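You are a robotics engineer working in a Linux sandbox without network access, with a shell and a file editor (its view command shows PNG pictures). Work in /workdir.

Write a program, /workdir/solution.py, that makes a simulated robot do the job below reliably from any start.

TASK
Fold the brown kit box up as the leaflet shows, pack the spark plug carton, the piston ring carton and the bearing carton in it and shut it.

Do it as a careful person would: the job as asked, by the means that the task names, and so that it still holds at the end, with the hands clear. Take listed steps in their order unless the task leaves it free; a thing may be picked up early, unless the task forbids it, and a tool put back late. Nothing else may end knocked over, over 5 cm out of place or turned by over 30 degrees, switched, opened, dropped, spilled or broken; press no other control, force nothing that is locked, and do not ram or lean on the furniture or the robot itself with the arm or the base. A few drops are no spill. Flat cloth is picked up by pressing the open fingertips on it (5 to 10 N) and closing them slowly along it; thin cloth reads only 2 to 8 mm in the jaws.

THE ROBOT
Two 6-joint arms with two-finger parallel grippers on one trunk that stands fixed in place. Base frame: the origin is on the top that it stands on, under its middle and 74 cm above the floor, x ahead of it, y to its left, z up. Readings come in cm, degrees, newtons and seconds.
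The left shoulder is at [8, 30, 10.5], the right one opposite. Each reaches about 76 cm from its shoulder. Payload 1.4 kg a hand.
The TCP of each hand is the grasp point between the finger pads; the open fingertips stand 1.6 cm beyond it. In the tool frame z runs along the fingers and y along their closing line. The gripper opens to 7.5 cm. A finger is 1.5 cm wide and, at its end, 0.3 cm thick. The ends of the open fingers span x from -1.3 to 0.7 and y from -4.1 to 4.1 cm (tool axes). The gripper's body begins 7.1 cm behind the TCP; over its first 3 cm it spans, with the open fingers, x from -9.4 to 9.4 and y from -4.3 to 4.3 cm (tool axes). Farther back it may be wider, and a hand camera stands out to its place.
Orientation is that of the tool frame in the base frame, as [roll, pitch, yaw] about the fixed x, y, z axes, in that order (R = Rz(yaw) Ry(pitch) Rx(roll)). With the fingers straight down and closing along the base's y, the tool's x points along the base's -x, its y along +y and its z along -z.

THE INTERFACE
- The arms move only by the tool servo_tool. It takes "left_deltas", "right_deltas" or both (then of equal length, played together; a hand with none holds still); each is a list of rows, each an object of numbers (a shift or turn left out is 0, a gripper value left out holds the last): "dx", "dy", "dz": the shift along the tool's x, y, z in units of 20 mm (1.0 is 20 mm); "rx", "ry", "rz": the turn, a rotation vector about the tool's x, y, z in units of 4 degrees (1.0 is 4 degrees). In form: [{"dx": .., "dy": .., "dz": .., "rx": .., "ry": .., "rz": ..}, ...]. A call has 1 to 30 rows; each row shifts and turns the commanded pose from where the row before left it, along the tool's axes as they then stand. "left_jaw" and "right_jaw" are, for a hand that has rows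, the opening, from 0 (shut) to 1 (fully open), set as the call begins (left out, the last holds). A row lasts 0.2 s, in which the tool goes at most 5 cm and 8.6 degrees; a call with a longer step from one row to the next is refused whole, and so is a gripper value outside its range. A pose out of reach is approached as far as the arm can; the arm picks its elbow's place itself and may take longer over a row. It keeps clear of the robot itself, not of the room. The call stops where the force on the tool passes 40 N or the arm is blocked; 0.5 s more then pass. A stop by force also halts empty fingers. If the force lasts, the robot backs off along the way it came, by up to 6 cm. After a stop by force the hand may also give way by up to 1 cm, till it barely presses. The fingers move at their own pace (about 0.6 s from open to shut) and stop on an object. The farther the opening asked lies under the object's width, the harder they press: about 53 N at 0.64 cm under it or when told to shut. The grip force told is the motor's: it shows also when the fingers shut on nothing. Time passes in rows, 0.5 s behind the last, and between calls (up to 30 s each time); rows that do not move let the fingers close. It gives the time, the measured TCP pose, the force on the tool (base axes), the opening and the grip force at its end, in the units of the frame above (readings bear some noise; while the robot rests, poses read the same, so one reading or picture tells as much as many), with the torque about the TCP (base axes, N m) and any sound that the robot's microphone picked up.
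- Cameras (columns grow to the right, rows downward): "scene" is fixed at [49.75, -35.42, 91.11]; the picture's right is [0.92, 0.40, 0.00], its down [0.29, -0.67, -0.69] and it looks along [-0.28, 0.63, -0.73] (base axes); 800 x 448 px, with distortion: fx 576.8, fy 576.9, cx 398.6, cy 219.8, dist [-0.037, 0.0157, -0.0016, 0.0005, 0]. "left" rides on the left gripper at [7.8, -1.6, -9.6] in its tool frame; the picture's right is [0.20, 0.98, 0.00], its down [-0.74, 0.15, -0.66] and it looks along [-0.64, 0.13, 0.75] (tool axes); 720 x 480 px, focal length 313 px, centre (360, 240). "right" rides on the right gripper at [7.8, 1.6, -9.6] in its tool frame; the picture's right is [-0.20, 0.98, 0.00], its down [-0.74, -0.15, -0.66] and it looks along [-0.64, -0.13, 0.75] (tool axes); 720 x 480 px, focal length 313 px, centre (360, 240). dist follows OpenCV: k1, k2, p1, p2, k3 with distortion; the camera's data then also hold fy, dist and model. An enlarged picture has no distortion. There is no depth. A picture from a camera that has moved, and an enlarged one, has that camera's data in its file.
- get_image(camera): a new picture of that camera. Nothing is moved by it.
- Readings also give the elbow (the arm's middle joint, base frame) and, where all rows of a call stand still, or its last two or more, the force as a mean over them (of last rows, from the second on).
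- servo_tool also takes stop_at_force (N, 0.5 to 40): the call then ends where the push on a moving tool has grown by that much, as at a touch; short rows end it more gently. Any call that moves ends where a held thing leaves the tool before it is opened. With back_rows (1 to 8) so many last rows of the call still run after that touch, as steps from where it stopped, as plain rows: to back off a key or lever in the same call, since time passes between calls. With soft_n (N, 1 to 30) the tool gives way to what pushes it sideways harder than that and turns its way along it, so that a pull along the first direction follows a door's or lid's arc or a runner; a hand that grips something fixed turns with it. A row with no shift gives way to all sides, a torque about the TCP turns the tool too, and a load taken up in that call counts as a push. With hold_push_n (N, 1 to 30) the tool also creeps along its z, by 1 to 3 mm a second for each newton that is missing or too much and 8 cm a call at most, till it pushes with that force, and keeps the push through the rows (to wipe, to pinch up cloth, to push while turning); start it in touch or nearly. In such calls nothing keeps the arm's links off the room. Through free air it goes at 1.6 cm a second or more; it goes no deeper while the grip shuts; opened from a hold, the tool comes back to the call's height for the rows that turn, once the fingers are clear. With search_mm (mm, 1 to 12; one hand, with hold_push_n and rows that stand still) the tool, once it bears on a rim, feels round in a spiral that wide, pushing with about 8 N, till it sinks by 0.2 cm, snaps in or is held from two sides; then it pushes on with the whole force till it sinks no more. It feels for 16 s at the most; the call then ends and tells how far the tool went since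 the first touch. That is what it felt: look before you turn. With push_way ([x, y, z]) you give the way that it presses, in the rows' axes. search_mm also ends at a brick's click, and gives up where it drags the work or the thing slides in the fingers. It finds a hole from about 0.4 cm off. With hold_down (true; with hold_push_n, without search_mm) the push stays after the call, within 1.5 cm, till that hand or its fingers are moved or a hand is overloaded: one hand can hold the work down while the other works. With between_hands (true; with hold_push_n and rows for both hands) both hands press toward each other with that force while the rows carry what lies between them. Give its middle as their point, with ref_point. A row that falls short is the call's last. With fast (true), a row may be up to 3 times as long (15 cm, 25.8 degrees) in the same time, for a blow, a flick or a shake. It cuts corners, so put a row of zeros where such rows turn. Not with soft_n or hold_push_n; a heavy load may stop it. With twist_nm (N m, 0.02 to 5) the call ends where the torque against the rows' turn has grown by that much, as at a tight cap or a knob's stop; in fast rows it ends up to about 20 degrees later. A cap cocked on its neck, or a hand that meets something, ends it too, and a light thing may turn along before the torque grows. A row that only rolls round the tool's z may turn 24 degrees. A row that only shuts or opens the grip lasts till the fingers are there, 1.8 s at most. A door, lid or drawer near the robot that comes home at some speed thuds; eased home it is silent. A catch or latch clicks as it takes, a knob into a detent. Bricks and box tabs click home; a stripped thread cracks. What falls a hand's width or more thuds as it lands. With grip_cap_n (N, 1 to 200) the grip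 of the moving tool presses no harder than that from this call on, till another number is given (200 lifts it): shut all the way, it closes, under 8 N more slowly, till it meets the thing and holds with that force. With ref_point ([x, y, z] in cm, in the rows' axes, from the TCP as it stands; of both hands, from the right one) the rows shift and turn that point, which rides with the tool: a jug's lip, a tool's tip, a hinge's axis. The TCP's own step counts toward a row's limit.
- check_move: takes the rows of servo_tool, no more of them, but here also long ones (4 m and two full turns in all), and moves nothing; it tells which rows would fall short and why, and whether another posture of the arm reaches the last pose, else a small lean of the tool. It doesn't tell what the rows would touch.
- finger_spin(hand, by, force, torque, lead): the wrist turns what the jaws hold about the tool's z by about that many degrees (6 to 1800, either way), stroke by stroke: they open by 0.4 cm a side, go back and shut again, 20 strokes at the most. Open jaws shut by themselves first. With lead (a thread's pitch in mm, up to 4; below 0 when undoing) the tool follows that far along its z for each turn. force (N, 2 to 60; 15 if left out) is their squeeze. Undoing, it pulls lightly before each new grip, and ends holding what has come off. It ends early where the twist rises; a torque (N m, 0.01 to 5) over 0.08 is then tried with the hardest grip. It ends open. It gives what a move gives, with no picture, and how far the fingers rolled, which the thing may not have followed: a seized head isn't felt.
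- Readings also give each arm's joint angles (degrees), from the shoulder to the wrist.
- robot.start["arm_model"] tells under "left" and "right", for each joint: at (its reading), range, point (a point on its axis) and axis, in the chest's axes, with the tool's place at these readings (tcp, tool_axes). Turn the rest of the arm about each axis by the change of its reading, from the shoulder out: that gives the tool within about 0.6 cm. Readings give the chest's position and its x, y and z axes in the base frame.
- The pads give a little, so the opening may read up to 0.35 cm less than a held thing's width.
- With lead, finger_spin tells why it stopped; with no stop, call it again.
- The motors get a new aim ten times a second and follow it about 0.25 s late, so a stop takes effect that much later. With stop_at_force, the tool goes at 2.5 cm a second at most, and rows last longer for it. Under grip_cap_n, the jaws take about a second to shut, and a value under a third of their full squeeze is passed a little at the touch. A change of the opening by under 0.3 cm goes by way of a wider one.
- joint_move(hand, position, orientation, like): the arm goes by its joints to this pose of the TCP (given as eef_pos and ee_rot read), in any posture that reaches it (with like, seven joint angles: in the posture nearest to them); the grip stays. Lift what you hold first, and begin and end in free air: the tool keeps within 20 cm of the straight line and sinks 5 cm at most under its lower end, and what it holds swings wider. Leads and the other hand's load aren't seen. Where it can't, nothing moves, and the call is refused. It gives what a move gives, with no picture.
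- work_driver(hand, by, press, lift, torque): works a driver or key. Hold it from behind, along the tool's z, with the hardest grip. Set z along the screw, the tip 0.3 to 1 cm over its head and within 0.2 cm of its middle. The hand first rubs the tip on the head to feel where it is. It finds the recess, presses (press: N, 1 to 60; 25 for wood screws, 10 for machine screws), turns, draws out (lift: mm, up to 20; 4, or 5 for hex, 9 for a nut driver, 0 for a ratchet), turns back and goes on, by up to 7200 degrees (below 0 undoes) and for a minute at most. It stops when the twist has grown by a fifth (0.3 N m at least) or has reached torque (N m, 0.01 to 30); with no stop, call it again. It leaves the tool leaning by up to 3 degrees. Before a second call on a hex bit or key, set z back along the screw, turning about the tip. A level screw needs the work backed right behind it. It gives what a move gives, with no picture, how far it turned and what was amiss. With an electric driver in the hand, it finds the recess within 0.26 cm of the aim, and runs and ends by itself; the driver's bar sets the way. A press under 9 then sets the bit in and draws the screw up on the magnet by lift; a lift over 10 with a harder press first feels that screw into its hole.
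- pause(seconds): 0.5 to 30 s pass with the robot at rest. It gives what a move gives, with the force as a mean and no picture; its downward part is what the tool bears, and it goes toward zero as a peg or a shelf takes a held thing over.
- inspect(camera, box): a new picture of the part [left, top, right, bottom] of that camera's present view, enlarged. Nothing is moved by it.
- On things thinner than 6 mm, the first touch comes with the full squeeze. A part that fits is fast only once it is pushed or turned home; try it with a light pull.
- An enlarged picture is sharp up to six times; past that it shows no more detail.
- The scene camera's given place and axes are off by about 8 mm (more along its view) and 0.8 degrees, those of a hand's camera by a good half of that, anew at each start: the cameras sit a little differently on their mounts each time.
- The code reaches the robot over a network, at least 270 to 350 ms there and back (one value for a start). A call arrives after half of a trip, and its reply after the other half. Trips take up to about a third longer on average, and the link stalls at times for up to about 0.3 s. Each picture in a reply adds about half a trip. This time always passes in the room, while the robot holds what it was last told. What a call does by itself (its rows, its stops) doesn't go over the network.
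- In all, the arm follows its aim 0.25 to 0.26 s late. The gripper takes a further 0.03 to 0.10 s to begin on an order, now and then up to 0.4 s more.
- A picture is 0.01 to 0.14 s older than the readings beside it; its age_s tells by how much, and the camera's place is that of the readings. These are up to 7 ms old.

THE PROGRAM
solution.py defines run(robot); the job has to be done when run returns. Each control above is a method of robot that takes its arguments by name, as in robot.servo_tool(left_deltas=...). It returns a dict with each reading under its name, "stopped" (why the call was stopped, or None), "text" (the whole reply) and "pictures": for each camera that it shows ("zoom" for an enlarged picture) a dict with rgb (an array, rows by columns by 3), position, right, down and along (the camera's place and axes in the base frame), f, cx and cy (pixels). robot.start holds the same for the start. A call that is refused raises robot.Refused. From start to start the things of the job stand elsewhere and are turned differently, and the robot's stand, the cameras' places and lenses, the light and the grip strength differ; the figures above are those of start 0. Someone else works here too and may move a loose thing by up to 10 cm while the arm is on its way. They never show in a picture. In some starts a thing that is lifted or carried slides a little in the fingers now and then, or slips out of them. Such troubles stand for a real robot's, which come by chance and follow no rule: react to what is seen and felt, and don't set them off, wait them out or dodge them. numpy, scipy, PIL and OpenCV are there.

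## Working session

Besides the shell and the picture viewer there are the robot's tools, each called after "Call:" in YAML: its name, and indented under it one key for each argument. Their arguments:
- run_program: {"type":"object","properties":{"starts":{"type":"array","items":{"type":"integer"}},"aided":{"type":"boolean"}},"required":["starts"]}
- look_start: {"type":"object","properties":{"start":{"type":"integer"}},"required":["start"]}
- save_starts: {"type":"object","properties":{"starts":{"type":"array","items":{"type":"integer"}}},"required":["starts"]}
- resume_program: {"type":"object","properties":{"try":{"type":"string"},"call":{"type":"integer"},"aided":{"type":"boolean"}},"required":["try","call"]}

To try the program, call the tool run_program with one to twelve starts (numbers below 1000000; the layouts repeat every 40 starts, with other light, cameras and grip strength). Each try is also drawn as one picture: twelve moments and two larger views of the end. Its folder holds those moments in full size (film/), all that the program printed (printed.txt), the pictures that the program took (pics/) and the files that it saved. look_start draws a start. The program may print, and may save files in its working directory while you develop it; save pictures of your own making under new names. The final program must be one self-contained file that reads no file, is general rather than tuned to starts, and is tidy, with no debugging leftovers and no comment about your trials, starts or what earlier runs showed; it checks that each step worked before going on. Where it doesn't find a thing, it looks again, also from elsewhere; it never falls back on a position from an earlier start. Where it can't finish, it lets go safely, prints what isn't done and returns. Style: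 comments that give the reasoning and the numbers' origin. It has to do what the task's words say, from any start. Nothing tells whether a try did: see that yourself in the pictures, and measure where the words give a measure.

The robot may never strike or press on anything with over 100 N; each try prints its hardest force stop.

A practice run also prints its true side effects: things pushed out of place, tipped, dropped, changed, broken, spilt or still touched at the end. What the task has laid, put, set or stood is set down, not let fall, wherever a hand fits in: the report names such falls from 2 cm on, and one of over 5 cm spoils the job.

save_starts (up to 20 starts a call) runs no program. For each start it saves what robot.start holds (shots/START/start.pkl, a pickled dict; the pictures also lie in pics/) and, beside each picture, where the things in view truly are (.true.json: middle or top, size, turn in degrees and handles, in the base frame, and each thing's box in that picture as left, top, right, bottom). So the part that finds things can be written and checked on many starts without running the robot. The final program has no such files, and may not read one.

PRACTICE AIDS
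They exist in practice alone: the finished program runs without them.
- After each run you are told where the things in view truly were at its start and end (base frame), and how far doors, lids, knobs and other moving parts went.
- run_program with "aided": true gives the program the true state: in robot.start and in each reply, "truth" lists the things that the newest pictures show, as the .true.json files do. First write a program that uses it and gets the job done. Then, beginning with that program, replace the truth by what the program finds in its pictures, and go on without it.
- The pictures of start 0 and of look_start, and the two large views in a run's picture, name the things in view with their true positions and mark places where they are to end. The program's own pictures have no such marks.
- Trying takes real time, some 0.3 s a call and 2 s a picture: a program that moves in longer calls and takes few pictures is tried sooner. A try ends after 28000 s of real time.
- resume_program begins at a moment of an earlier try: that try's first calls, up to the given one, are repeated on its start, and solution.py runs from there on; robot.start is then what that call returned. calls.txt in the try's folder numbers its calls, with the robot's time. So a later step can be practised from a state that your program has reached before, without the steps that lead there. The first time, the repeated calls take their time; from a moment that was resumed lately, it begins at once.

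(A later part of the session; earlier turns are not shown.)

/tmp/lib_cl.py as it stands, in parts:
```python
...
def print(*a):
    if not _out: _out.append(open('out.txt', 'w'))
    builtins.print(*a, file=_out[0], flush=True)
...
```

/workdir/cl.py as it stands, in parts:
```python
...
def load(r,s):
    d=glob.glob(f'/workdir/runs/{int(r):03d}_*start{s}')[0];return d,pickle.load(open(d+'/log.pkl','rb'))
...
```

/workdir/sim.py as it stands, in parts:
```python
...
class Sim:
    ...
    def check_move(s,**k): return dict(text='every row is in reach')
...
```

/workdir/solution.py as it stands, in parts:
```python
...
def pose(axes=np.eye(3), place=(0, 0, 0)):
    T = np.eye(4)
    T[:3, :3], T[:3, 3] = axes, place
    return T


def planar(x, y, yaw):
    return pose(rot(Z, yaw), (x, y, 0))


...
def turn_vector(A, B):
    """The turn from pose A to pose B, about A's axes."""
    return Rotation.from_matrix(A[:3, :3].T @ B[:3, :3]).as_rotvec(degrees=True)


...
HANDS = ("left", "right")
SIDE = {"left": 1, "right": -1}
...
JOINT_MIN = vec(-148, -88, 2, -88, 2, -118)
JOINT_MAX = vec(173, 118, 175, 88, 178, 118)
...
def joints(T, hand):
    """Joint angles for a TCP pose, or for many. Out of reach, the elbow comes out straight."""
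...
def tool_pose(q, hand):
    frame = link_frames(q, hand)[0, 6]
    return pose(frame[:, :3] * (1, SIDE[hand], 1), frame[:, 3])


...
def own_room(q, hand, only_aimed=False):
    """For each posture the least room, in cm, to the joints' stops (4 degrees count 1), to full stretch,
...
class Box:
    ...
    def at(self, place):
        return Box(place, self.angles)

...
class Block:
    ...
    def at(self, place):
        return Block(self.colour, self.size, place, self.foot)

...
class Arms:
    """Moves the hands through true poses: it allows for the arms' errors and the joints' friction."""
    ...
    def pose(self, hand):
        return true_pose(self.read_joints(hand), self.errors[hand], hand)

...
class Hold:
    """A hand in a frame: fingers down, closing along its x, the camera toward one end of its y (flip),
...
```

```bash
cd /workdir && grep -h -c . runs/053_start*/out.txt; for s in 7 35 24 2 14; do echo "-- $s"; grep -E "^==|TROUBLE" runs/053_start$s/out.txt | sed -E 's/== ([0-9]).*call ([0-9]+).*/\1@\2/' | tr '\n' ' '; echo; grep -E "force|LOST|GLANCE|NONE" runs/053_start$s/out.txt | sed -E 's/stopped in //; s/the force on the tool passed its limit at//; s/\(the readings.*//' | cut -c1-50 | tr '\n' ';' | cut -c1-700; echo; done; ./olq 53:2:30:330 | cut -c1-3000; ./olq 53:14:30:200 | cut -c1-2000
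```

```text
177
272
208
439
812
247
-- 7
0@0 1@75 TROUBLE the left side does not stay up 2@207 TROUBLE the left back ear does not stay in 3@410 TROUBLE there is no room for the arms 4@564 TROUBLE the right lid wing does not stay up 5@719 6@743 7@766 8@789 TROUBLE the lid does not stay shut 9@923 TROUBLE the tray does not go where it should 
  ! 81 ['row 2 (left hand):  40 N ;Backing off: row 2 (left hand):  40 N ;  ! 238 ['row 8 (left hand):  43 N ;Backing off: row 8 (left hand):  43 N ;  ! 484 ['row 6 (left hand):  40 N ;Backing off: row 6 (left hand):  40 N ;  ! 849 ['row 4 (left hand):  40 N ;Backing off: row 4 (left hand):  40 N ;LOST a pose was out of reach;906 GLANCE fails;925 spot black NONE  z 0.5 0;927 spot black NONE  z 0.5 0;943 spot black NONE  z 0.5 0;945 spot black NONE  z 0.5 0;947 spot black NONE  z 0.5 0;959 GLANCE fails;

-- 35
0@0 1@85 TROUBLE there is no room for the arms 2@482 TROUBLE there is no room for the arms 3@798 TROUBLE there is no room for the arms 4@1086 TROUBLE the left lid wing does not stay up 5@1233 TROUBLE it does not come to lie in the box 6@1305 7@1359 TROUBLE the green carton is not to be seen 8@1421 TROUBLE the lid does not stay shut 9@1553 TROUBLE the black tray is not to be seen 
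41 spot black NONE  z 0.5 0;  ! 50 ['row 14 (left hand):  40 N ;Backing off: row 14 (left hand):  40 N ;1241 spot yellow NONE  z 1.5 0;1249 spot yellow NONE  z 1.5 0;1257 spot yellow NONE  z 1.5 0;1264 spot yellow NONE  z 1.5 0;1272 spot yellow NONE  z 1.5 0;1279 spot yellow NONE  z 1.5 0;1287 spot yellow NONE  z 1.5 0;1295 spot yellow NONE  z 1.5 0;1303 spot yellow NONE  z 1.5 0;1324 GLANCE fails;1395 spot green NONE  z 1.3 0;1397 spot green NONE  z 1.3 0;1399 spot green NONE  z 1.3 0;1413 spot green NONE  z 1.3 0;1415 spot green NONE  z 1.3 0;1418 spot green NONE  z 1.3 0;1421 spot green NONE  z 1.3 0;LOST a pose was out of reach;  ! 1490 ['row 6 (right hand):  40 N ;Backing off: row 6 (ri

-- 24
0@0 1@117 TROUBLE the left side does not stay up 2@269 TROUBLE there is no room for the arms 3@412 TROUBLE there is no room for the arms 4@580 TROUBLE the left lid wing does not stay up 5@736 6@780 7@821 8@843 TROUBLE the lid does not stay shut 9@1043 TROUBLE the black tray is not to be seen 
  ! 98 ["left hand out of reach, approached as far;Backing off: row 7 (left hand):  42 N ;LOST the left hand has no free way;  ! 349 ["right hand out of reach, approached as f;Backing off: row 3 (right hand):  43 N ;LOST the left hand has no free way;  ! 369 ["right hand out of reach, approached as f;Backing off: row 3 (right hand):  45 N ;LOST the left hand has no free way;  ! 397 ["right hand out of reach, approached as f;Backing off: row 3 (right hand):  43 N ;  ! 405 ["right hand out of reach, approached as f;Backing off: row 3 (right hand):  40 N ;565 GLANCE fails;577 GLANCE fails;794 GLANCE fails;918 GLANCE fails;958 GLANCE fails;986 GLANCE fails;1026 GLANCE fails;1045 spot black NONE 

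-- 2
0@0 1@66 TROUBLE the left side does not come off the bench 2@209 TROUBLE there is no room for the arms 3@270 TROUBLE there is no room for the arms 4@494 TROUBLE the right lid wing does not stay up 5@602 6@627 7@653 8@677 TROUBLE there is no room for the arms 9@777 
  ! 378 ['row 11 (right hand):  40 N ;Backing off: row 11 (right hand):  40 N ;779 spot black NONE  z 0.5 0;790 GLANCE fails;  ! 807 ['row 7 (left hand):  41 N ;Backing off: row 7 (left hand):  41 N ;

-- 14
0@0 1@96 TROUBLE the right side does not stay up 2@209 TROUBLE there is no room for the arms 3@260 TROUBLE there is no room for the arms 4@480 TROUBLE the left lid wing does not come off the bench 5@642 6@667 7@693 8@719 TROUBLE the lid does not stay shut 9@856 
32 spot black NONE  z 0.5 0;34 spot black NONE  z 0.5 0;48 spot black NONE  z 0.5 0;644 spot yellow NONE  z 1.5 0;  ! 734 ['row 3 (left hand):  40 N ;Backing off: row 3 (left hand):  40 N ;LOST a pose was out of reach;792 GLANCE fails;LOST a pose was out of reach;858 spot black NONE  z 0.5 0;863 GLANCE fails;  ! 884 ['row 7 (right hand):  40 N ;Backing off: row 7 (right hand):  40 N ;887 spot black NONE ;889 spot black NONE ;

[53:2:30:330] 31 black [29.7,23.3,-204.5]; 31 MT [29.5,31,-270]; 40 black [29.6,30.6,-267] d[-0.9,0.3,2]; 41 [20.7,-7.4,60]; 41 MB [22,0,60]; 50 [21.6,-0.4,59.6]; 66 [21.5,-0.5,59.7]; errors [-1.1,0.6,0.3,2.2,-0.2,2.9,0.5,0.1,-0,-0,-0.8,0,-0.6,-0.3,0.5,0.2,0,0.1] [1,0.8,-0.3,-2.1,0.2,-2.6,-0.5,-0.1,0.1,-0.2,-0.8,-0,0,-0.2,0.2,0,0.1,-0.1]; == 1 raise the sides call 66 clock 168; 66 > pu rs L 1 -10 0 4.6; 76 [21.4,-0.3,59.5] rs=19(18); 76 > co rs L 1 0 0 4.5; 89 [19.5,-2.9,57.5] rs=17(16); 89 > co rs L 1 0 -3 3.1; 103 [17.4,-5.3,54.4] rs=17(16); 103 > co rs L 1 0 3 3.6; 116 [17.3,-6.2,53.4] d[0.8,1.4,0.7] rs=64(50) WRONG;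 116 MB [22,-8,36]; 124 [21.3,-8,46.8]; 132 [22.7,-7.5,41]; 132 > co rs L 1 -20 0 4.1; 144 [22.6,-7.9,40.7] rs=90(88) rfe=-20(-19) rbe=-19(-19); 144 > pu iw R -1 0 0 3.7; 155 [22.3,-7.6,41] iw=13(13); 155 MB [28,-12,12]; 165 [28.3,-12.2,12.1]; 165 > pu ls L -1 10 -3 4.0; !170 ["left hand OOR row 11 (row 11: the arm would meet the robot's body; short by 0.9 cm and 1.0 degrees)"]; 173 [28.4,-11.9,12.2] ls=-1(1); 173 > pu ls L -1 10 -3 4.0; !177 ["left hand OOR row 6 (row 6: the arm would meet the robot's body; short by 0.4 cm and 0.0 degrees)"]; 180 [28.4,-12,12.2] ls=-2(1); 180 > pu ls L -1 10 -3 4.1; !184 ["left hand OOR row 7 (row 7: the arm would meet the robot's body; short by 0.5 cm and 1.0 degrees)"]; 187 [28.4,-12,12.2] ls=-1(1); 187 > pu ls L -1 10 -3 4.1; !191 ["left hand OOR row 6 (row 6: the arm would meet the robot's body; short by 0.3 cm and 0.0 degrees)"]; 194 [28.4,-12,12.2] ls=-1(1); 194 > pu ls L -1 10 -3 4.1; !198 ["left hand OOR row 6 (row 6: the arm would meet the robot's body; short by 0.4 cm and 0.0 degrees)"]; 201 [28.5,-12,12.2] ls=-1(1); 201 > pu ls L -1 10 -3 4.1; !205 ["left hand OOR row 6 (row 6: the arm would meet the robot's body; short by 0.3 cm and 0.0 degrees)"]; 208 [28.4,-12,12.2] ls=-1(1); TROUBLE the L side does not come off the bench; == 2 fold the ears in call 209 clock 533; 209 MB [28,-12,12]; 220 [27.4,-12.4,12.5]; 220 MB [28,-12,12]; 230 [28.5,-12,12.3]; 230 MB [28,-12,12]; 240 [27.6,-12.5,12.5]; 240 MB [28,-12,12]; 250 [28,-11.9,11.8]; 250 MB [28,-12,12]; 260 [27.8,-12.1,12]; 260 MB [28,-12,12]; 270 [28.1,-11.9,11.8]; TROUBLE there is no for the arms; == 3 roll the front wall over and lock it call 270 clock 660; 270 MB [28,-12,-4]; 280 [27.4,-12,-3.7]; 280 > lead_front  R -1 0 2.6; 304 [27.5,-13.3,-3.8] fw=1(-0) wt=-4(1) iw=11(9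); 304 > pu iw R -1 0 0 3.2; 314 [27.5,-13.2,-3.9] wt=-4(3) iw=26(19); 314 > lead_front  R -1 0 2.7
[53:14:30:200] 30 green [20.9,-1.3,-182.5] d[0.1,0.5,0.5]; 32 black NONE; 34 black NONE; 48 black NONE; 50 black [21.2,6.3,-183]; 50 MT [29.5,-31,-270]; 60 black [29.6,-31,-270]; 62 [17.5,47.1,-11.4] d[-0.6,0.1,0.6]; 62 MB [22,0,-28]; 72 [23.1,8.2,-34.8]; 80 [22.2,0.9,-26.3]; 96 [22.4,0.9,-26.7]; errors [-0.3,0.4,0.4,1.1,0,-0.4,0.3,0.1,-0.1,0.1,-0.8,-0.1,-0.4,-0.3,0.6,-0,-0.1,-0.1] [0.9,0.4,-0.1,-1.1,1.9,3.4,-0.3,-0.2,0.1,0,-0.9,0.1,0.6,0,-0.7,0.4,-0,-0.1]; == 1 raise the sides call 96 clock 242; 96 > pu rs R -1 0 0 4.7; 107 [22.1,0.9,-26.9] rs=22(21); 107 > co rs R -1 20 0 4.1; !115 ['row 19 R: the held thing L the tool']; 122 [18.6,3.1,-28.5] rs=20(19); 122 > co rs R -1 12 0 3.5; !130 ['row 10 R: the held thing L the tool']; 137 [14.7,5.1,-27.9] rs=20(20); 137 > co rs R -1 12 -3 5.6; 151 [11.7,7,-30.2] rs=22(20); 151 > co rs R -1 0 0 2.9; !160 ['row 9 R: the held thing L the tool']; 167 [8.2,8.8,-30.2] rs=22(21); 167 > co rs R -1 0 3 2.0; !176 ['row 9 R: the held thing L the tool']; 183 [5,10.6,-29.9] rs=21(20); 183 MB [16,10,-28]; 192 [14.5,9.9,-27]; 192 > co rs R -1 12 3 4.1
```

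```bash
cd /workdir && python3 cl.py 53:2:168:170 53:35:130:132 53:24:96:99 | grep -v '15\.[0-9]*\]\]'; ./olq 53:24:40:120 | cut -c1-1500; grep -h "out of reach" runs/053_start*/out.txt | grep '!' | sed -E 's/.*\(row [0-9]+: //; s/; short.*//' | sort | uniq -c; cat rp.py; cat mont.py
```

```text
53:2:168:170
  169 l [[-15.13,2.42,2.88],[-7.64,2.39,3.33]] z [0.06,-0.17,-0.98] o 7.5 F [-0,-3,1] q [79,38,70,59,93,-4]
  170 l [[-15.3,2.48,0.04],[-7.84,2.5,0.35]] z [0.04,-0.17,-0.98] o 7.47 F [1,-2,10] q [79,39,75,53,92,-3]
53:35:130:132
  130 l [[-0.31,3.64,8.89],[1.59,-3.55,8.91]] z [0.25,0.06,-0.97] o 7.44 F [-3,0,1] q [56,-15,127,78,79,56]
  132 l [[-0.36,3.9,5.65],[1.55,-3.29,5.66]] z [0.25,0.06,-0.97] o 7.44 F [-0,1,1] q [57,-13,133,70,79,56]
53:24:96:99
  97 l [[-7.47,-3.5,0.9],[-10.13,-10.52,0.98]] z [-0.03,0,-1] o 7.5 F [1,-1,1] q [52,-20,144,56,89,89]
  98 l [[-7.53,-4.24,0.56],[-10.23,-11.21,0.8]] z [-0.01,-0.03,-1] o 7.48 F [-3,-1,5] q [51,-20,145,56,88,87]
  99 l [[-7.52,-3.89,5.41],[-10.21,-10.89,5.53]] z [-0.01,-0.01,-1] o 7.5 F [-0,-0,-1] q [51,-23,135,68,88,87]
[53:24:40:120] 40 black [29,-30,-90] d[-1.2,-0.2,0]; 42 [15.4,4.3,-114.6] d[-1,0.2,-0.6]; 42 MB [16,6,-132]; 51 [13.3,3.2,-121.7] d[-1.1,0.2,-0.7]; !56 ["left hand OOR row 9 (row 9: the arm would meet the robot's body; short by 1.2 cm and 2.0 degrees)"]; 59 [13.5,3.4,-122.1] d[-0.9,0.3,-0.1]; !63 ["left hand OOR row 5 (row 5: the arm would meet the robot's body; short by 0.3 cm and 0.0 degrees)"]; 66 [13.5,3.3,-122] d[-0.9,0.2,-0]; !70 ["left hand OOR row 7 (row 7: the arm would meet the robot's body; short by 0.5 cm and 1.0 degrees)"]; 73 [13.5,3.4,-122] d[-0.9,0.3,-0]; !77 ["left hand OOR row 6 (row 6: the arm would meet the robot's body; short by 0.3 cm and 1.0 degrees)"]; 80 [13.5,3.4,-122] d[-0.9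,0.3,-0]; !84 ["left hand OOR row 7 (row 7: the arm would meet the robot's body; short by 0.4 cm and 1.0 degrees)"]; 87 [13.5,3.3,-122] d[-0.9,0.2,-0]; !91 ["left hand OOR row 7 (row 7: the arm would meet the robot's body; short by 0.5 cm and 1.0 degrees)"]; 94 [13.5,3.4,-122] d[-0.9,0.3,-0]; !98 ["left hand OOR row 7 (row 7: the arm would meet the robot's body; short by 0.5 cm and 1.0 degrees)", 'row 7 L: force 42 N']; 101 [13.4,3.4,-122] d[-0.9,0.3,0]; 117 [13.4,3.3,-122.2] d[-0.9,0.2,-0.2]; errors [0.6,0.9,0.3,0.4,1.3,1.2,-0.3,0.1,-0,0.1,-1.1,0,0.5,-0.2,-0,-0.1,0.2,0.1] [-0.8,-0,0.5,3.6,-0.3,-0.4,0.3,-0,0.2,-0.2,-0,-0,0.1,0.1,-0.3,-0.2,0.3,0.3]; == 1 raise the sides call 117 clock 257; 117 > pu ls L 1 0 -3 2.3
     27 the arm would meet the other arm
    229 the arm would meet the robot's body
from cl import *
globals().update({k:v for k,v in lib().items() if not k.startswith('__') and k!='print'})
class Replay:
    def __init__(s,r,st):
        s.d,L=load(r,st);s.L=L;s.c0=L['call'];fs=sorted(f for f in glob.glob(s.d+'/pics/*.png') if 'scene' not in f and '/000_' not in f)
        fs.sort(key=lambda f:int(f.split('/')[-1].split('_')[0]))
        s.ns=[n+s.c0 for n,e in enumerate(L['log']) if n and e['pics'] and 'scene' not in e['pics']];s.file=dict(zip(s.ns,fs[-len(s.ns):]))
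        s.start=dict(L['log'][0]['read'],pictures={h:dict(rgb=np.zeros((480,720,3)),f=313,cx=360,cy=240,position=(0,0,0),right=X,down=Y,along=Z) for h in HANDS})
        s.a=Arms(s);s.e=Eyes(s.a);s.e.first_pictures={h:[0]*7 for h in HANDS}
        for h in HANDS: vars(s.e.lenses[h]).update(L['lenses'][h])
    def get_image(s,camera): return dict(pictures={camera:dict(s.E['pics'][camera],rgb=cv2.imread(s.file[s.n])[...,::-1])})
    def view(s,n):
        s.n=n;s.E=s.L['log'][n-s.c0];h=list(s.E['pics'])[0];s.a.reply=s.E['read'];s.truth=s.E['truth']
        s.k=k=min((k for k in s.L['looks'] if k['hand']==h),key=lambda k:abs(k['n']-n)+(99 if k['n']<22 and n<14 else 0));s.e.believe(k['state'].copy(),k['cov'].copy());s.e.greys[h]=k['grey']
        return s.e.picture(h)
    def true(s,name):
        for e in s.L['log'][s.n-s.c0::-1]+s.L['log']:
            if name in e['truth']: t=e['truth'][name];return t['now'] if name in FOLDS else place_of(s.k['G']@planar(*t['centre'][:2],t['yaw']))
    def box(s): return Box(s.true('brown kit box'),{n:s.true(n) for n in FOLDS})
def draw(v,b,tag=''):
    im=np.ascontiguousarray(v.rgb[...,::-1].astype('u1'))
    if b:
        *_,px,n=v.edges_of(b)
        if len(px):
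            off,c=v.nearest_edges(px,n,3)
            for p,k in zip(px,c*(abs(off)<2.1)): cv2.circle(im,p.round().astype(int).tolist(),2,(0,200,0) if k>.5 else (0,0,255),-1)
    cv2.putText(im,tag,(5,470),0,1,(0,255,255),2);return im
def show(ims,cols=3,sc=.6):
    ims=ims+[ims[0]*0]*(-len(ims)%cols);cv2.imwrite('/workdir/v/a.png',cv2.resize(np.vstack([np.hstack(ims[i:i+cols]) for i in range(0,len(ims),cols)]),None,fx=sc,fy=sc,interpolation=cv2.INTER_AREA))
if __name__=='__main__':
    ims=[]
    for a in sys.argv[1:]:
        r,st,*ns=a.split(':');R=Replay(r,st)
        for n in ns: n=min(m for m in R.ns if m>=int(n));ims.append(draw(R.view(n),None,f'{st}:{n}'))
    show(ims,min(3,len(ims)))
import sys,cv2,numpy as np,glob
# mont.py cols scale files...   (files relative to newest run if not found)
cols=int(sys.argv[1]);sc=float(sys.argv[2]);fs=[]
last=sorted(glob.glob('/workdir/runs/*'))[-1]
for f in sys.argv[3:]: fs+=sorted(glob.glob(f)) or sorted(glob.glob(last+'/'+f))
ims=[cv2.resize(cv2.imread(f),None,fx=sc,fy=sc,interpolation=cv2.INTER_AREA) for f in fs]
h=max(i.shape[0] for i in ims);w=max(i.shape[1] for i in ims)
o=np.zeros((h*((len(ims)+cols-1)//cols),w*cols,3),'u1')
for k,i in enumerate(ims):
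    cv2.putText(i,fs[k].split('/')[-1][:-4],(3,14),0,.5,(0,255,255),1)
    o[k//cols*h:k//cols*h+i.shape[0],k%cols*w:k%cols*w+i.shape[1]]=i
cv2.imwrite('/workdir/v/a.png',o)
```

View /workdir/runs/053_start2/film.png

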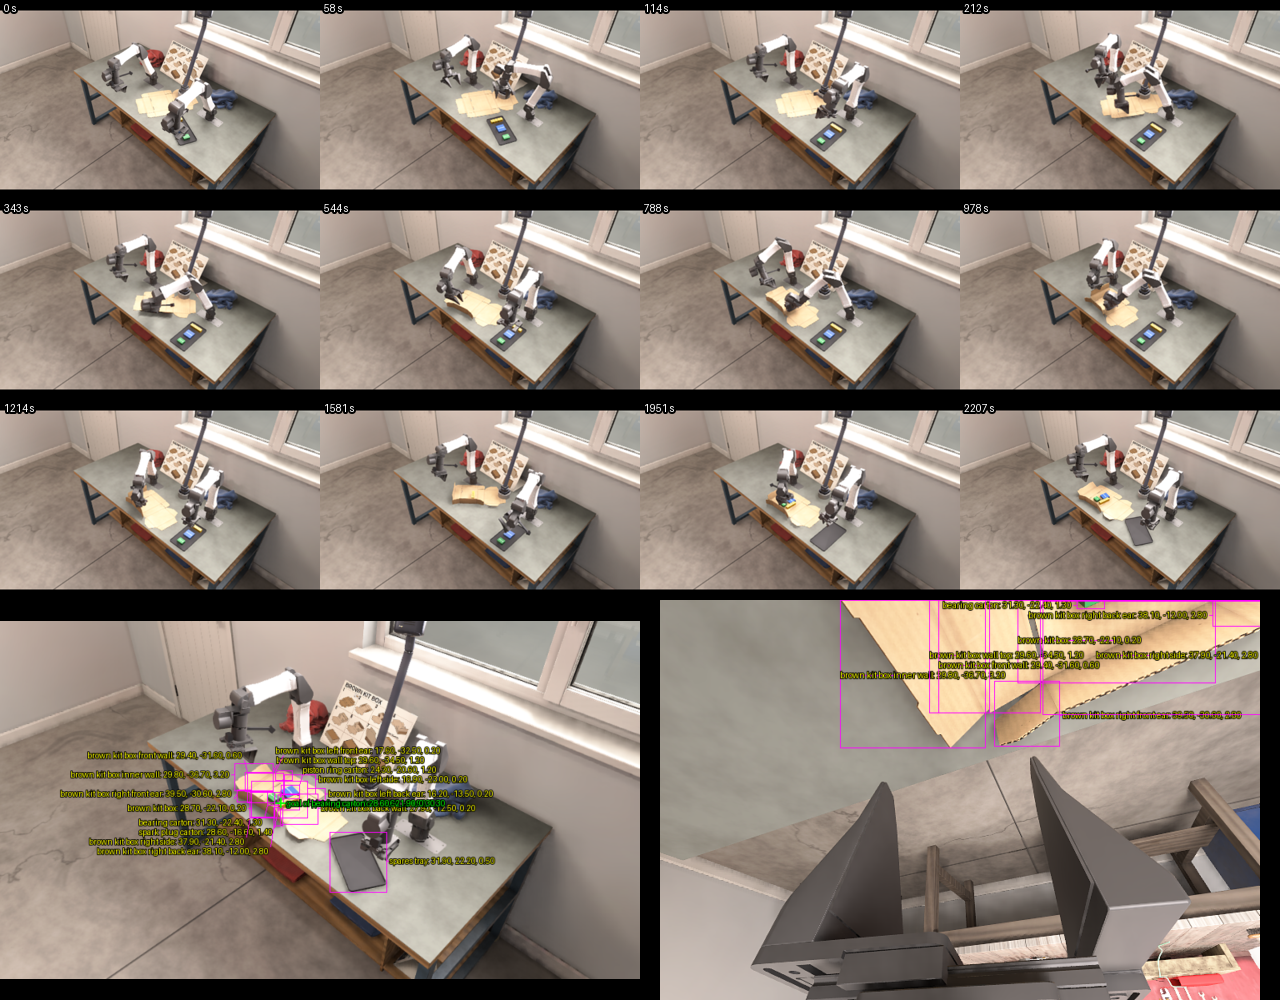

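```bash
cd /workdir && cat > x/probe.py <<'E'
def run(robot):
    a=Arms(robot);rng=np.random.default_rng(int(abs(robot.start['left_eef_pos'][2])*1000));D=[]
    def check(h,qs):
        rows=[];last=a.sent[h]
        for q in qs:
            g=tool_pose(q,h);rows.append(dict(zip(("dx","dy","dz","rx","ry","rz"),map(float,(*last[:3,:3].T@(g-last)[:3,3]/2,*turn_vector(last,g)/4)))));last=g
        try: t=robot.check_move(**{h+'_deltas':rows})['text']
        except robot.Refused as r: t='REFUSED '+str(r)
        D.append((h,np.array(qs),t))
    n=0
    while n<260:
        h=HANDS[n%2];q0=a.aim[h]
        low=n%4<2
        T=Hold(planar(rng.uniform(0,22),SIDE[h]*rng.uniform(-28,58),rng.uniform(-180,180)),1,rng.normal(0,12 if low else 25)).at(0,0,0,rng.normal(0,15 if low else 30)).pose
        zs=np.linspace(9,-8 if low else -1,18)
        qs=np.array([joints(pose(place=z*Z)@T,h) for z in zs])
        if np.minimum(qs-JOINT_MIN,JOINT_MAX-qs).min()<2 or qs[:,2].min()<30: continue
        lead=np.linspace(q0,qs[0],9)[1:-1]
        if own_room(np.vstack([lead,qs[:1]]),h,True).min()<1.5: continue
        if not low and own_room(qs,h,True).min()>3: continue
        check(h,np.vstack([lead,qs]));n+=1
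    pickle.dump(D,open('probe.pkl','wb'))
E
./mk '' x/probe.py; mkdir -p /tmp/pb && cd /tmp/pb && time python3 - <<'E'
import sys,runpy;sys.path.insert(0,'/workdir');import sim
g=runpy.run_path('/workdir/solution.py');g['run'](sim.Sim((25,0,0),(25,45,0)))
E
```

```text
real	0m5.086s
user	0m5.238s
sys	0m0.023s
```

Call:
run_program:
  starts: [2,24,35]
  aided: true

```text
start 2: the program ran to its end; ended at 101 s after 260 calls; force stops 0; side effects: none; picture: runs/054_start2/film.png
truly, at the start (base frame, cm): brown kit box middle [20.4, -7.3, 0.2], turned 59.0 degrees; spark plug carton middle [26.6, 15.8, 1.5], turned 155.0 degrees; brown kit box inside top [20.3, -7.3, 0.3], turned 59.0 degrees; piston ring carton middle [29.9, 22.9, 1.3], turned 155.0 degrees; bearing carton middle [33.5, 30.5, 1.4], turned 155.0 degrees; spares tray middle [30.1, 23.2, 0.5], turned 155.0 degrees; brown kit box inner wall middle [33.7, -15.3, 0.2], turned to -0.0 degrees (shut 90.0, open 0.0); brown kit box wall top middle [31.2, -13.8, 0.2], turned to -0.0 degrees (shut 90.0, open 0.0); brown kit box left front ear middle [22.5, -22.4, 0.2], turned to -0.0 degrees (shut 90.0, open 0.0); brown kit box front wall middle [28.6, -12.3, 0.2], turned to -0.0 degrees (shut 90.0, open 0.0); brown kit box left side middle [14.3, -17.5, 0.2], turned to -0.0 degrees (shut 90.0, open 0.0); brown kit box right front ear middle [34.6, -2.1, 0.2], turned to -0.0 degrees (shut 90.0, open 0.0); brown kit box right side middle [26.5, 2.8, 0.2], turned to -0.0 degrees (shut 90.0, open 0.0); brown kit box right lid wing middle [9.6, 11.5, 0.2], turned to 0.0 degrees (shut 90.0, open 0.0); brown kit box left back ear middle [6.2, -12.6, 0.2], turned to 0.0 degrees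 (shut 90.0, open 0.0); brown kit box back wall middle [12.2, -2.4, 0.2], turned to -0.0 degrees (shut 90.0, open 0.0)
truly, at the end (base frame, cm): brown kit box middle [20.4, -7.3, 0.2], turned 59.0 degrees; spark plug carton middle [26.6, 15.8, 1.5], turned 155.0 degrees; brown kit box inside top [20.3, -7.3, 0.3], turned 59.0 degrees; piston ring carton middle [29.9, 22.9, 1.3], turned 155.0 degrees; bearing carton middle [33.5, 30.5, 1.4], turned 155.0 degrees; spares tray middle [30.1, 23.2, 0.5], turned 155.0 degrees; brown kit box inner wall middle [33.7, -15.3, 0.2], turned to -0.0 degrees (shut 90.0, open 0.0); brown kit box wall top middle [31.2, -13.8, 0.2], turned to -0.0 degrees (shut 90.0, open 0.0); brown kit box left front ear middle [22.5, -22.4, 0.2], turned to -0.0 degrees (shut 90.0, open 0.0); brown kit box front wall middle [28.6, -12.3, 0.2], turned to -0.0 degrees (shut 90.0, open 0.0); brown kit box left side middle [14.3, -17.5, 0.2], turned to -0.0 degrees (shut 90.0, open 0.0); brown kit box right front ear middle [34.6, -2.1, 0.2], turned to -0.0 degrees (shut 90.0, open 0.0); brown kit box right side middle [26.5, 2.8, 0.2], turned to -0.0 degrees (shut 90.0, open 0.0); brown kit box right lid wing middle [9.6, 11.5, 0.2], turned to 0.0 degrees (shut 90.0, open 0.0); brown kit box left back ear middle [6.2, -12.6, 0.2], turned to 0.0 degrees (shut 90.0, open 0.0); brown kit box back wall middle [12.2, -2.4, 0.2], turned to -0.0 degrees (shut 90.0, open 0.0)
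truly, parts that move: brown kit box inner wall turns from 90 (shut) to 0 (open) degrees: -0 at the start, -0 to -0 on the way, -0 at the end; brown kit box wall top turns from 90 (shut) to 0 (open) degrees: -0 at the start, -0 to -0 on the way, -0 at the end; brown kit box left front ear turns from 90 (shut) to 0 (open) degrees: -0 at the start, -0 to -0 on the way, -0 at the end; brown kit box front wall turns from 90 (shut) to 0 (open) degrees: -0 at the start, -0 to -0 on the way, -0 at the end; brown kit box left side turns from 90 (shut) to 0 (open) degrees: -0 at the start, -0 to -0 on the way, -0 at the end; brown kit box right front ear turns from 90 (shut) to 0 (open) degrees: -0 at the start, -0 to -0 on the way, -0 at the end; brown kit box right side turns from 90 (shut) to 0 (open) degrees: -0 at the start, -0 to -0 on the way, -0 at the end; brown kit box right lid wing turns from 90 (shut) to 0 (open) degrees: 0 at the start, 0 to 0 on the way, 0 at the end

start 24: the program ran to its end; ended at 84 s after 260 calls; force stops 0; side effects: none; picture: runs/054_start24/film.png
truly, at the start (base frame, cm): brown kit box middle [16.4, 4.1, 0.2], turned -114.0 degrees; spark plug carton middle [19.5, -23.1, 1.5], turned 80.0 degrees; brown kit box inside top [16.5, 4.1, 0.3], turned -114.0 degrees; piston ring carton middle [27.2, -24.5, 1.3], turned 80.0 degrees; bearing carton middle [35.5, -25.9, 1.4], turned 80.0 degrees; spares tray middle [27.6, -24.5, 0.5], turned 80.0 degrees; blue work shorts middle [56.6, -30.1, 3.4], its own corners (two of the hem, then the upper outer ends) [[61.2, -31.1, 0.1], [60.3, -18.2, 0.1], [49.9, -18.3, 0.5], [47.3, -33.1, 0.2]], the middle of its top edge [54.6, -22.5, 0.1], 18% lying open; brown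 kit box right lid wing middle [29.4, -13.3, 0.2], turned to 0.0 degrees (shut 90.0, open 0.0); brown kit box left back ear middle [29.8, 11.1, 0.2], turned to 0.0 degrees (shut 90.0, open 0.0); box folding leaflet middle [58.2, 11.7, 13.3], turned -97.0 degrees; brown kit box left lid wing middle [38.0, 6.3, 0.2], turned to 0.0 degrees (shut 90.0, open 0.0); brown kit box lid flap middle [41.3, -6.8, 0.2], turned to 0.0 degrees (shut 90.0, open 0.0); brown kit box left side middle [21.1, 14.9, 0.2], turned to -0.0 degrees (shut 90.0, open 0.0); red work t-shirt middle [56.8, 49.7, 4.4], its own corners (two of the hem, then the upper outer ends) [[66.2, 50.5, 0.4], [55.8, 47.8, 0.2], [64.9, 62.6, 1.2], [63.7, 43.8, 0.1]], the middle of its top edge [45.8, 52.9, 0.4], 12% lying open; brown kit box lid middle [33.4, -3.4, 0.2], turned to -0.0 degrees (shut 90.0, open 0.0); brown kit box right back ear middle [20.3, -10.5, 0.2], turned to 0.0 degrees (shut 90.0, open 0.0)
truly, at the end (base frame, cm): brown kit box middle [16.4, 4.1, 0.2], turned -114.0 degrees; spark plug carton middle [19.5, -23.1, 1.5], turned 80.0 degrees; brown kit box inside top [16.5, 4.1, 0.3], turned -114.0 degrees; piston ring carton middle [27.2, -24.5, 1.3], turned 80.0 degrees; bearing carton middle [35.5, -25.9, 1.4], turned 80.0 degrees; spares tray middle [27.6, -24.5, 0.5], turned 80.0 degrees; blue work shorts middle [56.6, -30.1, 3.4], its own corners (two of the hem, then the upper outer ends) [[61.2, -31.1, 0.1], [60.3, -18.2, 0.1], [49.9, -18.3, 0.5], [47.3, -33.1, 0.2]], the middle of its top edge [54.6, -22.5, 0.1], 18% lying open; brown kit box right lid wing middle [29.4, -13.3, 0.2], turned to 0.0 degrees (shut 90.0, open 0.0); brown kit box left back ear middle [29.8, 11.1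, 0.2], turned to 0.0 degrees (shut 90.0, open 0.0); box folding leaflet middle [58.2, 11.7, 13.3], turned -97.0 degrees; brown kit box left lid wing middle [38.0, 6.3, 0.2], turned to 0.0 degrees (shut 90.0, open 0.0); brown kit box lid flap middle [41.3, -6.8, 0.2], turned to 0.0 degrees (shut 90.0, open 0.0); brown kit box left side middle [21.1, 14.9, 0.2], turned to -0.0 degrees (shut 90.0, open 0.0); red work t-shirt middle [56.8, 49.7, 4.4], its own corners (two of the hem, then the upper outer ends) [[66.2, 50.5, 0.4], [55.8, 47.8, 0.2], [64.9, 62.6, 1.2], [63.7, 43.8, 0.1]], the middle of its top edge [45.8, 52.9, 0.4], 12% lying open; brown kit box lid middle [33.4, -3.4, 0.2], turned to -0.0 degrees (shut 90.0, open 0.0); brown kit box right back ear middle [20.3, -10.5, 0.2], turned to 0.0 degrees (shut 90.0, open 0.0)
truly, parts that move: brown kit box right lid wing turns from 90 (shut) to 0 (open) degrees: 0 at the start, 0 to 0 on the way, 0 at the end; brown kit box left back ear turns from 90 (shut) to 0 (open) degrees: 0 at the start, 0 to 0 on the way, 0 at the end; brown kit box left lid wing turns from 90 (shut) to 0 (open) degrees: 0 at the start, 0 to 0 on the way, 0 at the end; brown kit box lid flap turns from 90 (shut) to 0 (open) degrees: 0 at the start, 0 to 0 on the way, 0 at the end; brown kit box left side turns from 90 (shut) to 0 (open) degrees: -0 at the start, -0 to -0 on the way, -0 at the end; brown kit box lid turns from 90 (shut) to 0 (open) degrees: -0 at the start, -0 to -0 on the way, -0 at the end; brown kit box right back ear turns from 90 (shut) to 0 (open) degrees: 0 at the start, 0 to 0 on the way, 0 at the end

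start 35: the program ran to its end; ended at 86 s after 260 calls; force stops 0; side effects: none; picture: runs/054_start35/film.png
truly, at the start (base frame, cm): brown kit box middle [16.2, 47.4, 0.2], turned 176.0 degrees; spark plug carton middle [24.4, 12.8, 1.5], turned 20.0 degrees; brown kit box inside top [16.1, 47.2, 0.3], turned 176.0 degrees; piston ring carton middle [27.2, 5.5, 1.3], turned 20.0 degrees; bearing carton middle [30.1, -2.4, 1.4], turned 20.0 degrees; brown kit box left lid wing middle [25.4, 27.7, 0.2], turned to 0.0 degrees (shut 90.0, open 0.0); brown kit box left back ear middle [27.2, 37.0, 0.2], turned to 0.0 degrees (shut 90.0, open 0.0); brown kit box left side middle [27.9, 46.4, 0.2], turned to -0.0 degrees (shut 90.0, open 0.0); box folding leaflet middle [59.0, 46.6, 13.3], turned -96.0 degrees; brown kit box lid middle [14.7, 28.8, 0.2], turned to 0.0 degrees (shut 90.0, open 0.0); brown kit box back wall middle [15.4, 37.8, 0.2], turned to -0.0 degrees (shut 90.0, open 0.0); brown kit box lid flap middle [14.1, 20.2, 0.2], turned to 0.0 degrees (shut 90.0, open 0.0); spares tray middle [27.3, 5.1, 0.5], turned 20.0 degrees; brown kit box left front ear middle [28.7, 55.9, 0.2], turned to -0.0 degrees (shut 90.0, open 0.0); blue work shorts middle [56.6, -0.1, 3.4], its own corners (two of the hem, then the upper outer ends) [[61.2, -1.1, 0.1], [60.3, 11.8, 0.1], [49.9, 11.7, 0.5], [47.3, -3.1, 0.2]], the middle of its top edge [54.6, 7.5, 0.1], 18% lying open; brown kit box right lid wing middle [4.1, 29.3, 0.2], turned to 0.0 degrees (shut 90.0, open 0.0)
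truly, at the end (base frame, cm): brown kit box middle [16.2, 47.4, 0.2], turned 176.0 degrees; spark plug carton middle [24.4, 12.8, 1.5], turned 20.0 degrees; brown kit box inside top [16.1, 47.2, 0.3], turned 176.0 degrees; piston ring carton middle [27.2, 5.5, 1.3], turned 20.0 degrees; bearing carton middle [30.1, -2.4, 1.4], turned 20.0 degrees; brown kit box left lid wing middle [25.4, 27.7, 0.2], turned to 0.0 degrees (shut 90.0, open 0.0); brown kit box left back ear middle [27.2, 37.0, 0.2], turned to 0.0 degrees (shut 90.0, open 0.0); brown kit box left side middle [27.9, 46.4, 0.2], turned to -0.0 degrees (shut 90.0, open 0.0); box folding leaflet middle [59.0, 46.6, 13.3], turned -96.0 degrees; brown kit box lid middle [14.7, 28.8, 0.2], turned to 0.0 degrees (shut 90.0, open 0.0); brown kit box back wall middle [15.4, 37.8, 0.2], turned to -0.0 degrees (shut 90.0, open 0.0); brown kit box lid flap middle [14.1, 20.2, 0.2], turned to 0.0 degrees (shut 90.0, open 0.0); spares tray middle [27.3, 5.1, 0.5], turned 20.0 degrees; brown kit box left front ear middle [28.7, 55.9, 0.2], turned to -0.0 degrees (shut 90.0, open 0.0); blue work shorts middle [56.6, -0.1, 3.4], its own corners (two of the hem, then the upper outer ends) [[61.2, -1.1, 0.1], [60.3, 11.8, 0.1], [49.9, 11.7, 0.5], [47.3, -3.1, 0.2]], the middle of its top edge [54.6, 7.5, 0.1], 18% lying open; brown kit box right lid wing middle [4.1, 29.3, 0.2], turned to 0.0 degrees (shut 90.0, open 0.0)
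truly, parts that move: brown kit box left lid wing turns from 90 (shut) to 0 (open) degrees: 0 at the start, 0 to 0 on the way, 0 at the end; brown kit box left back ear turns from 90 (shut) to 0 (open) degrees: 0 at the start, 0 to 0 on the way, 0 at the end; brown kit box left side turns from 90 (shut) to 0 (open) degrees: -0 at the start, -0 to -0 on the way, -0 at the end; brown kit box lid turns from 90 (shut) to 0 (open) degrees: 0 at the start, 0 to 0 on the way, 0 at the end; brown kit box back wall turns from 90 (shut) to 0 (open) degrees: -0 at the start, -0 to -0 on the way, -0 at the end; brown kit box lid flap turns from 90 (shut) to 0 (open) degrees: 0 at the start, 0 to 0 on the way, 0 at the end; brown kit box left front ear turns from 90 (shut) to 0 (open) degrees: -0 at the start, -0 to -0 on the way, -0 at the end; brown kit box right lid wing turns from 90 (shut) to 0 (open) degrees: 0 at the start, 0 to 0 on the way, 0 at the end
```

```bash
cd /workdir
cat > pb.py <<'E'
from rp import *
D=sum((pickle.load(open(f,'rb')) for f in sorted(glob.glob('runs/054*/probe.pkl'))),[])
E
python3 - <<'E'
from pb import *
seen=0
for h,q,t in D[:40]:
    if len(t)>60 and seen<2: print(repr(t[:700]));seen+=1
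print(Counter(re.sub(r'[\d.]+','#',t)[:90] for h,q,t in D).most_common(6))
E
```

```text
"right hand would fall short: row 8, 9, 10, 11, 12, 13, 14, 15, 16, 17, 18, 19, 20, 21, 22, 23, 24, 25 (row 8: the arm would meet the robot's body; short by 0.5 cm and 1.0 degrees; no clear posture reaches the last pose from here)"
"right hand would fall short: row 19, 20, 21, 22, 23, 24, 25 (row 19: the arm would meet the robot's body; short by 0.3 cm and 0.0 degrees; another posture of the arm reaches the last pose)"
[('every row is in reach', 571), ("left hand would fall short: row #, #, #, #, #, # (row #: the arm would meet the robot's bo", 10), ('left hand would fall short: row #, #, #, #, #, #, #, #, #, #, #, #, #, # (row #: the arm w', 10), ("right hand would fall short: row #, #, #, #, #, #, # (row #: the arm would meet the robot'", 9), ('right hand would fall short: row #, #, #, #, #, #, #, #, #, # (row #: the arm would meet t', 9), ('right hand would fall short: row #, #, #, #, #, #, #, # (row #: the arm would meet the rob', 9)]
```

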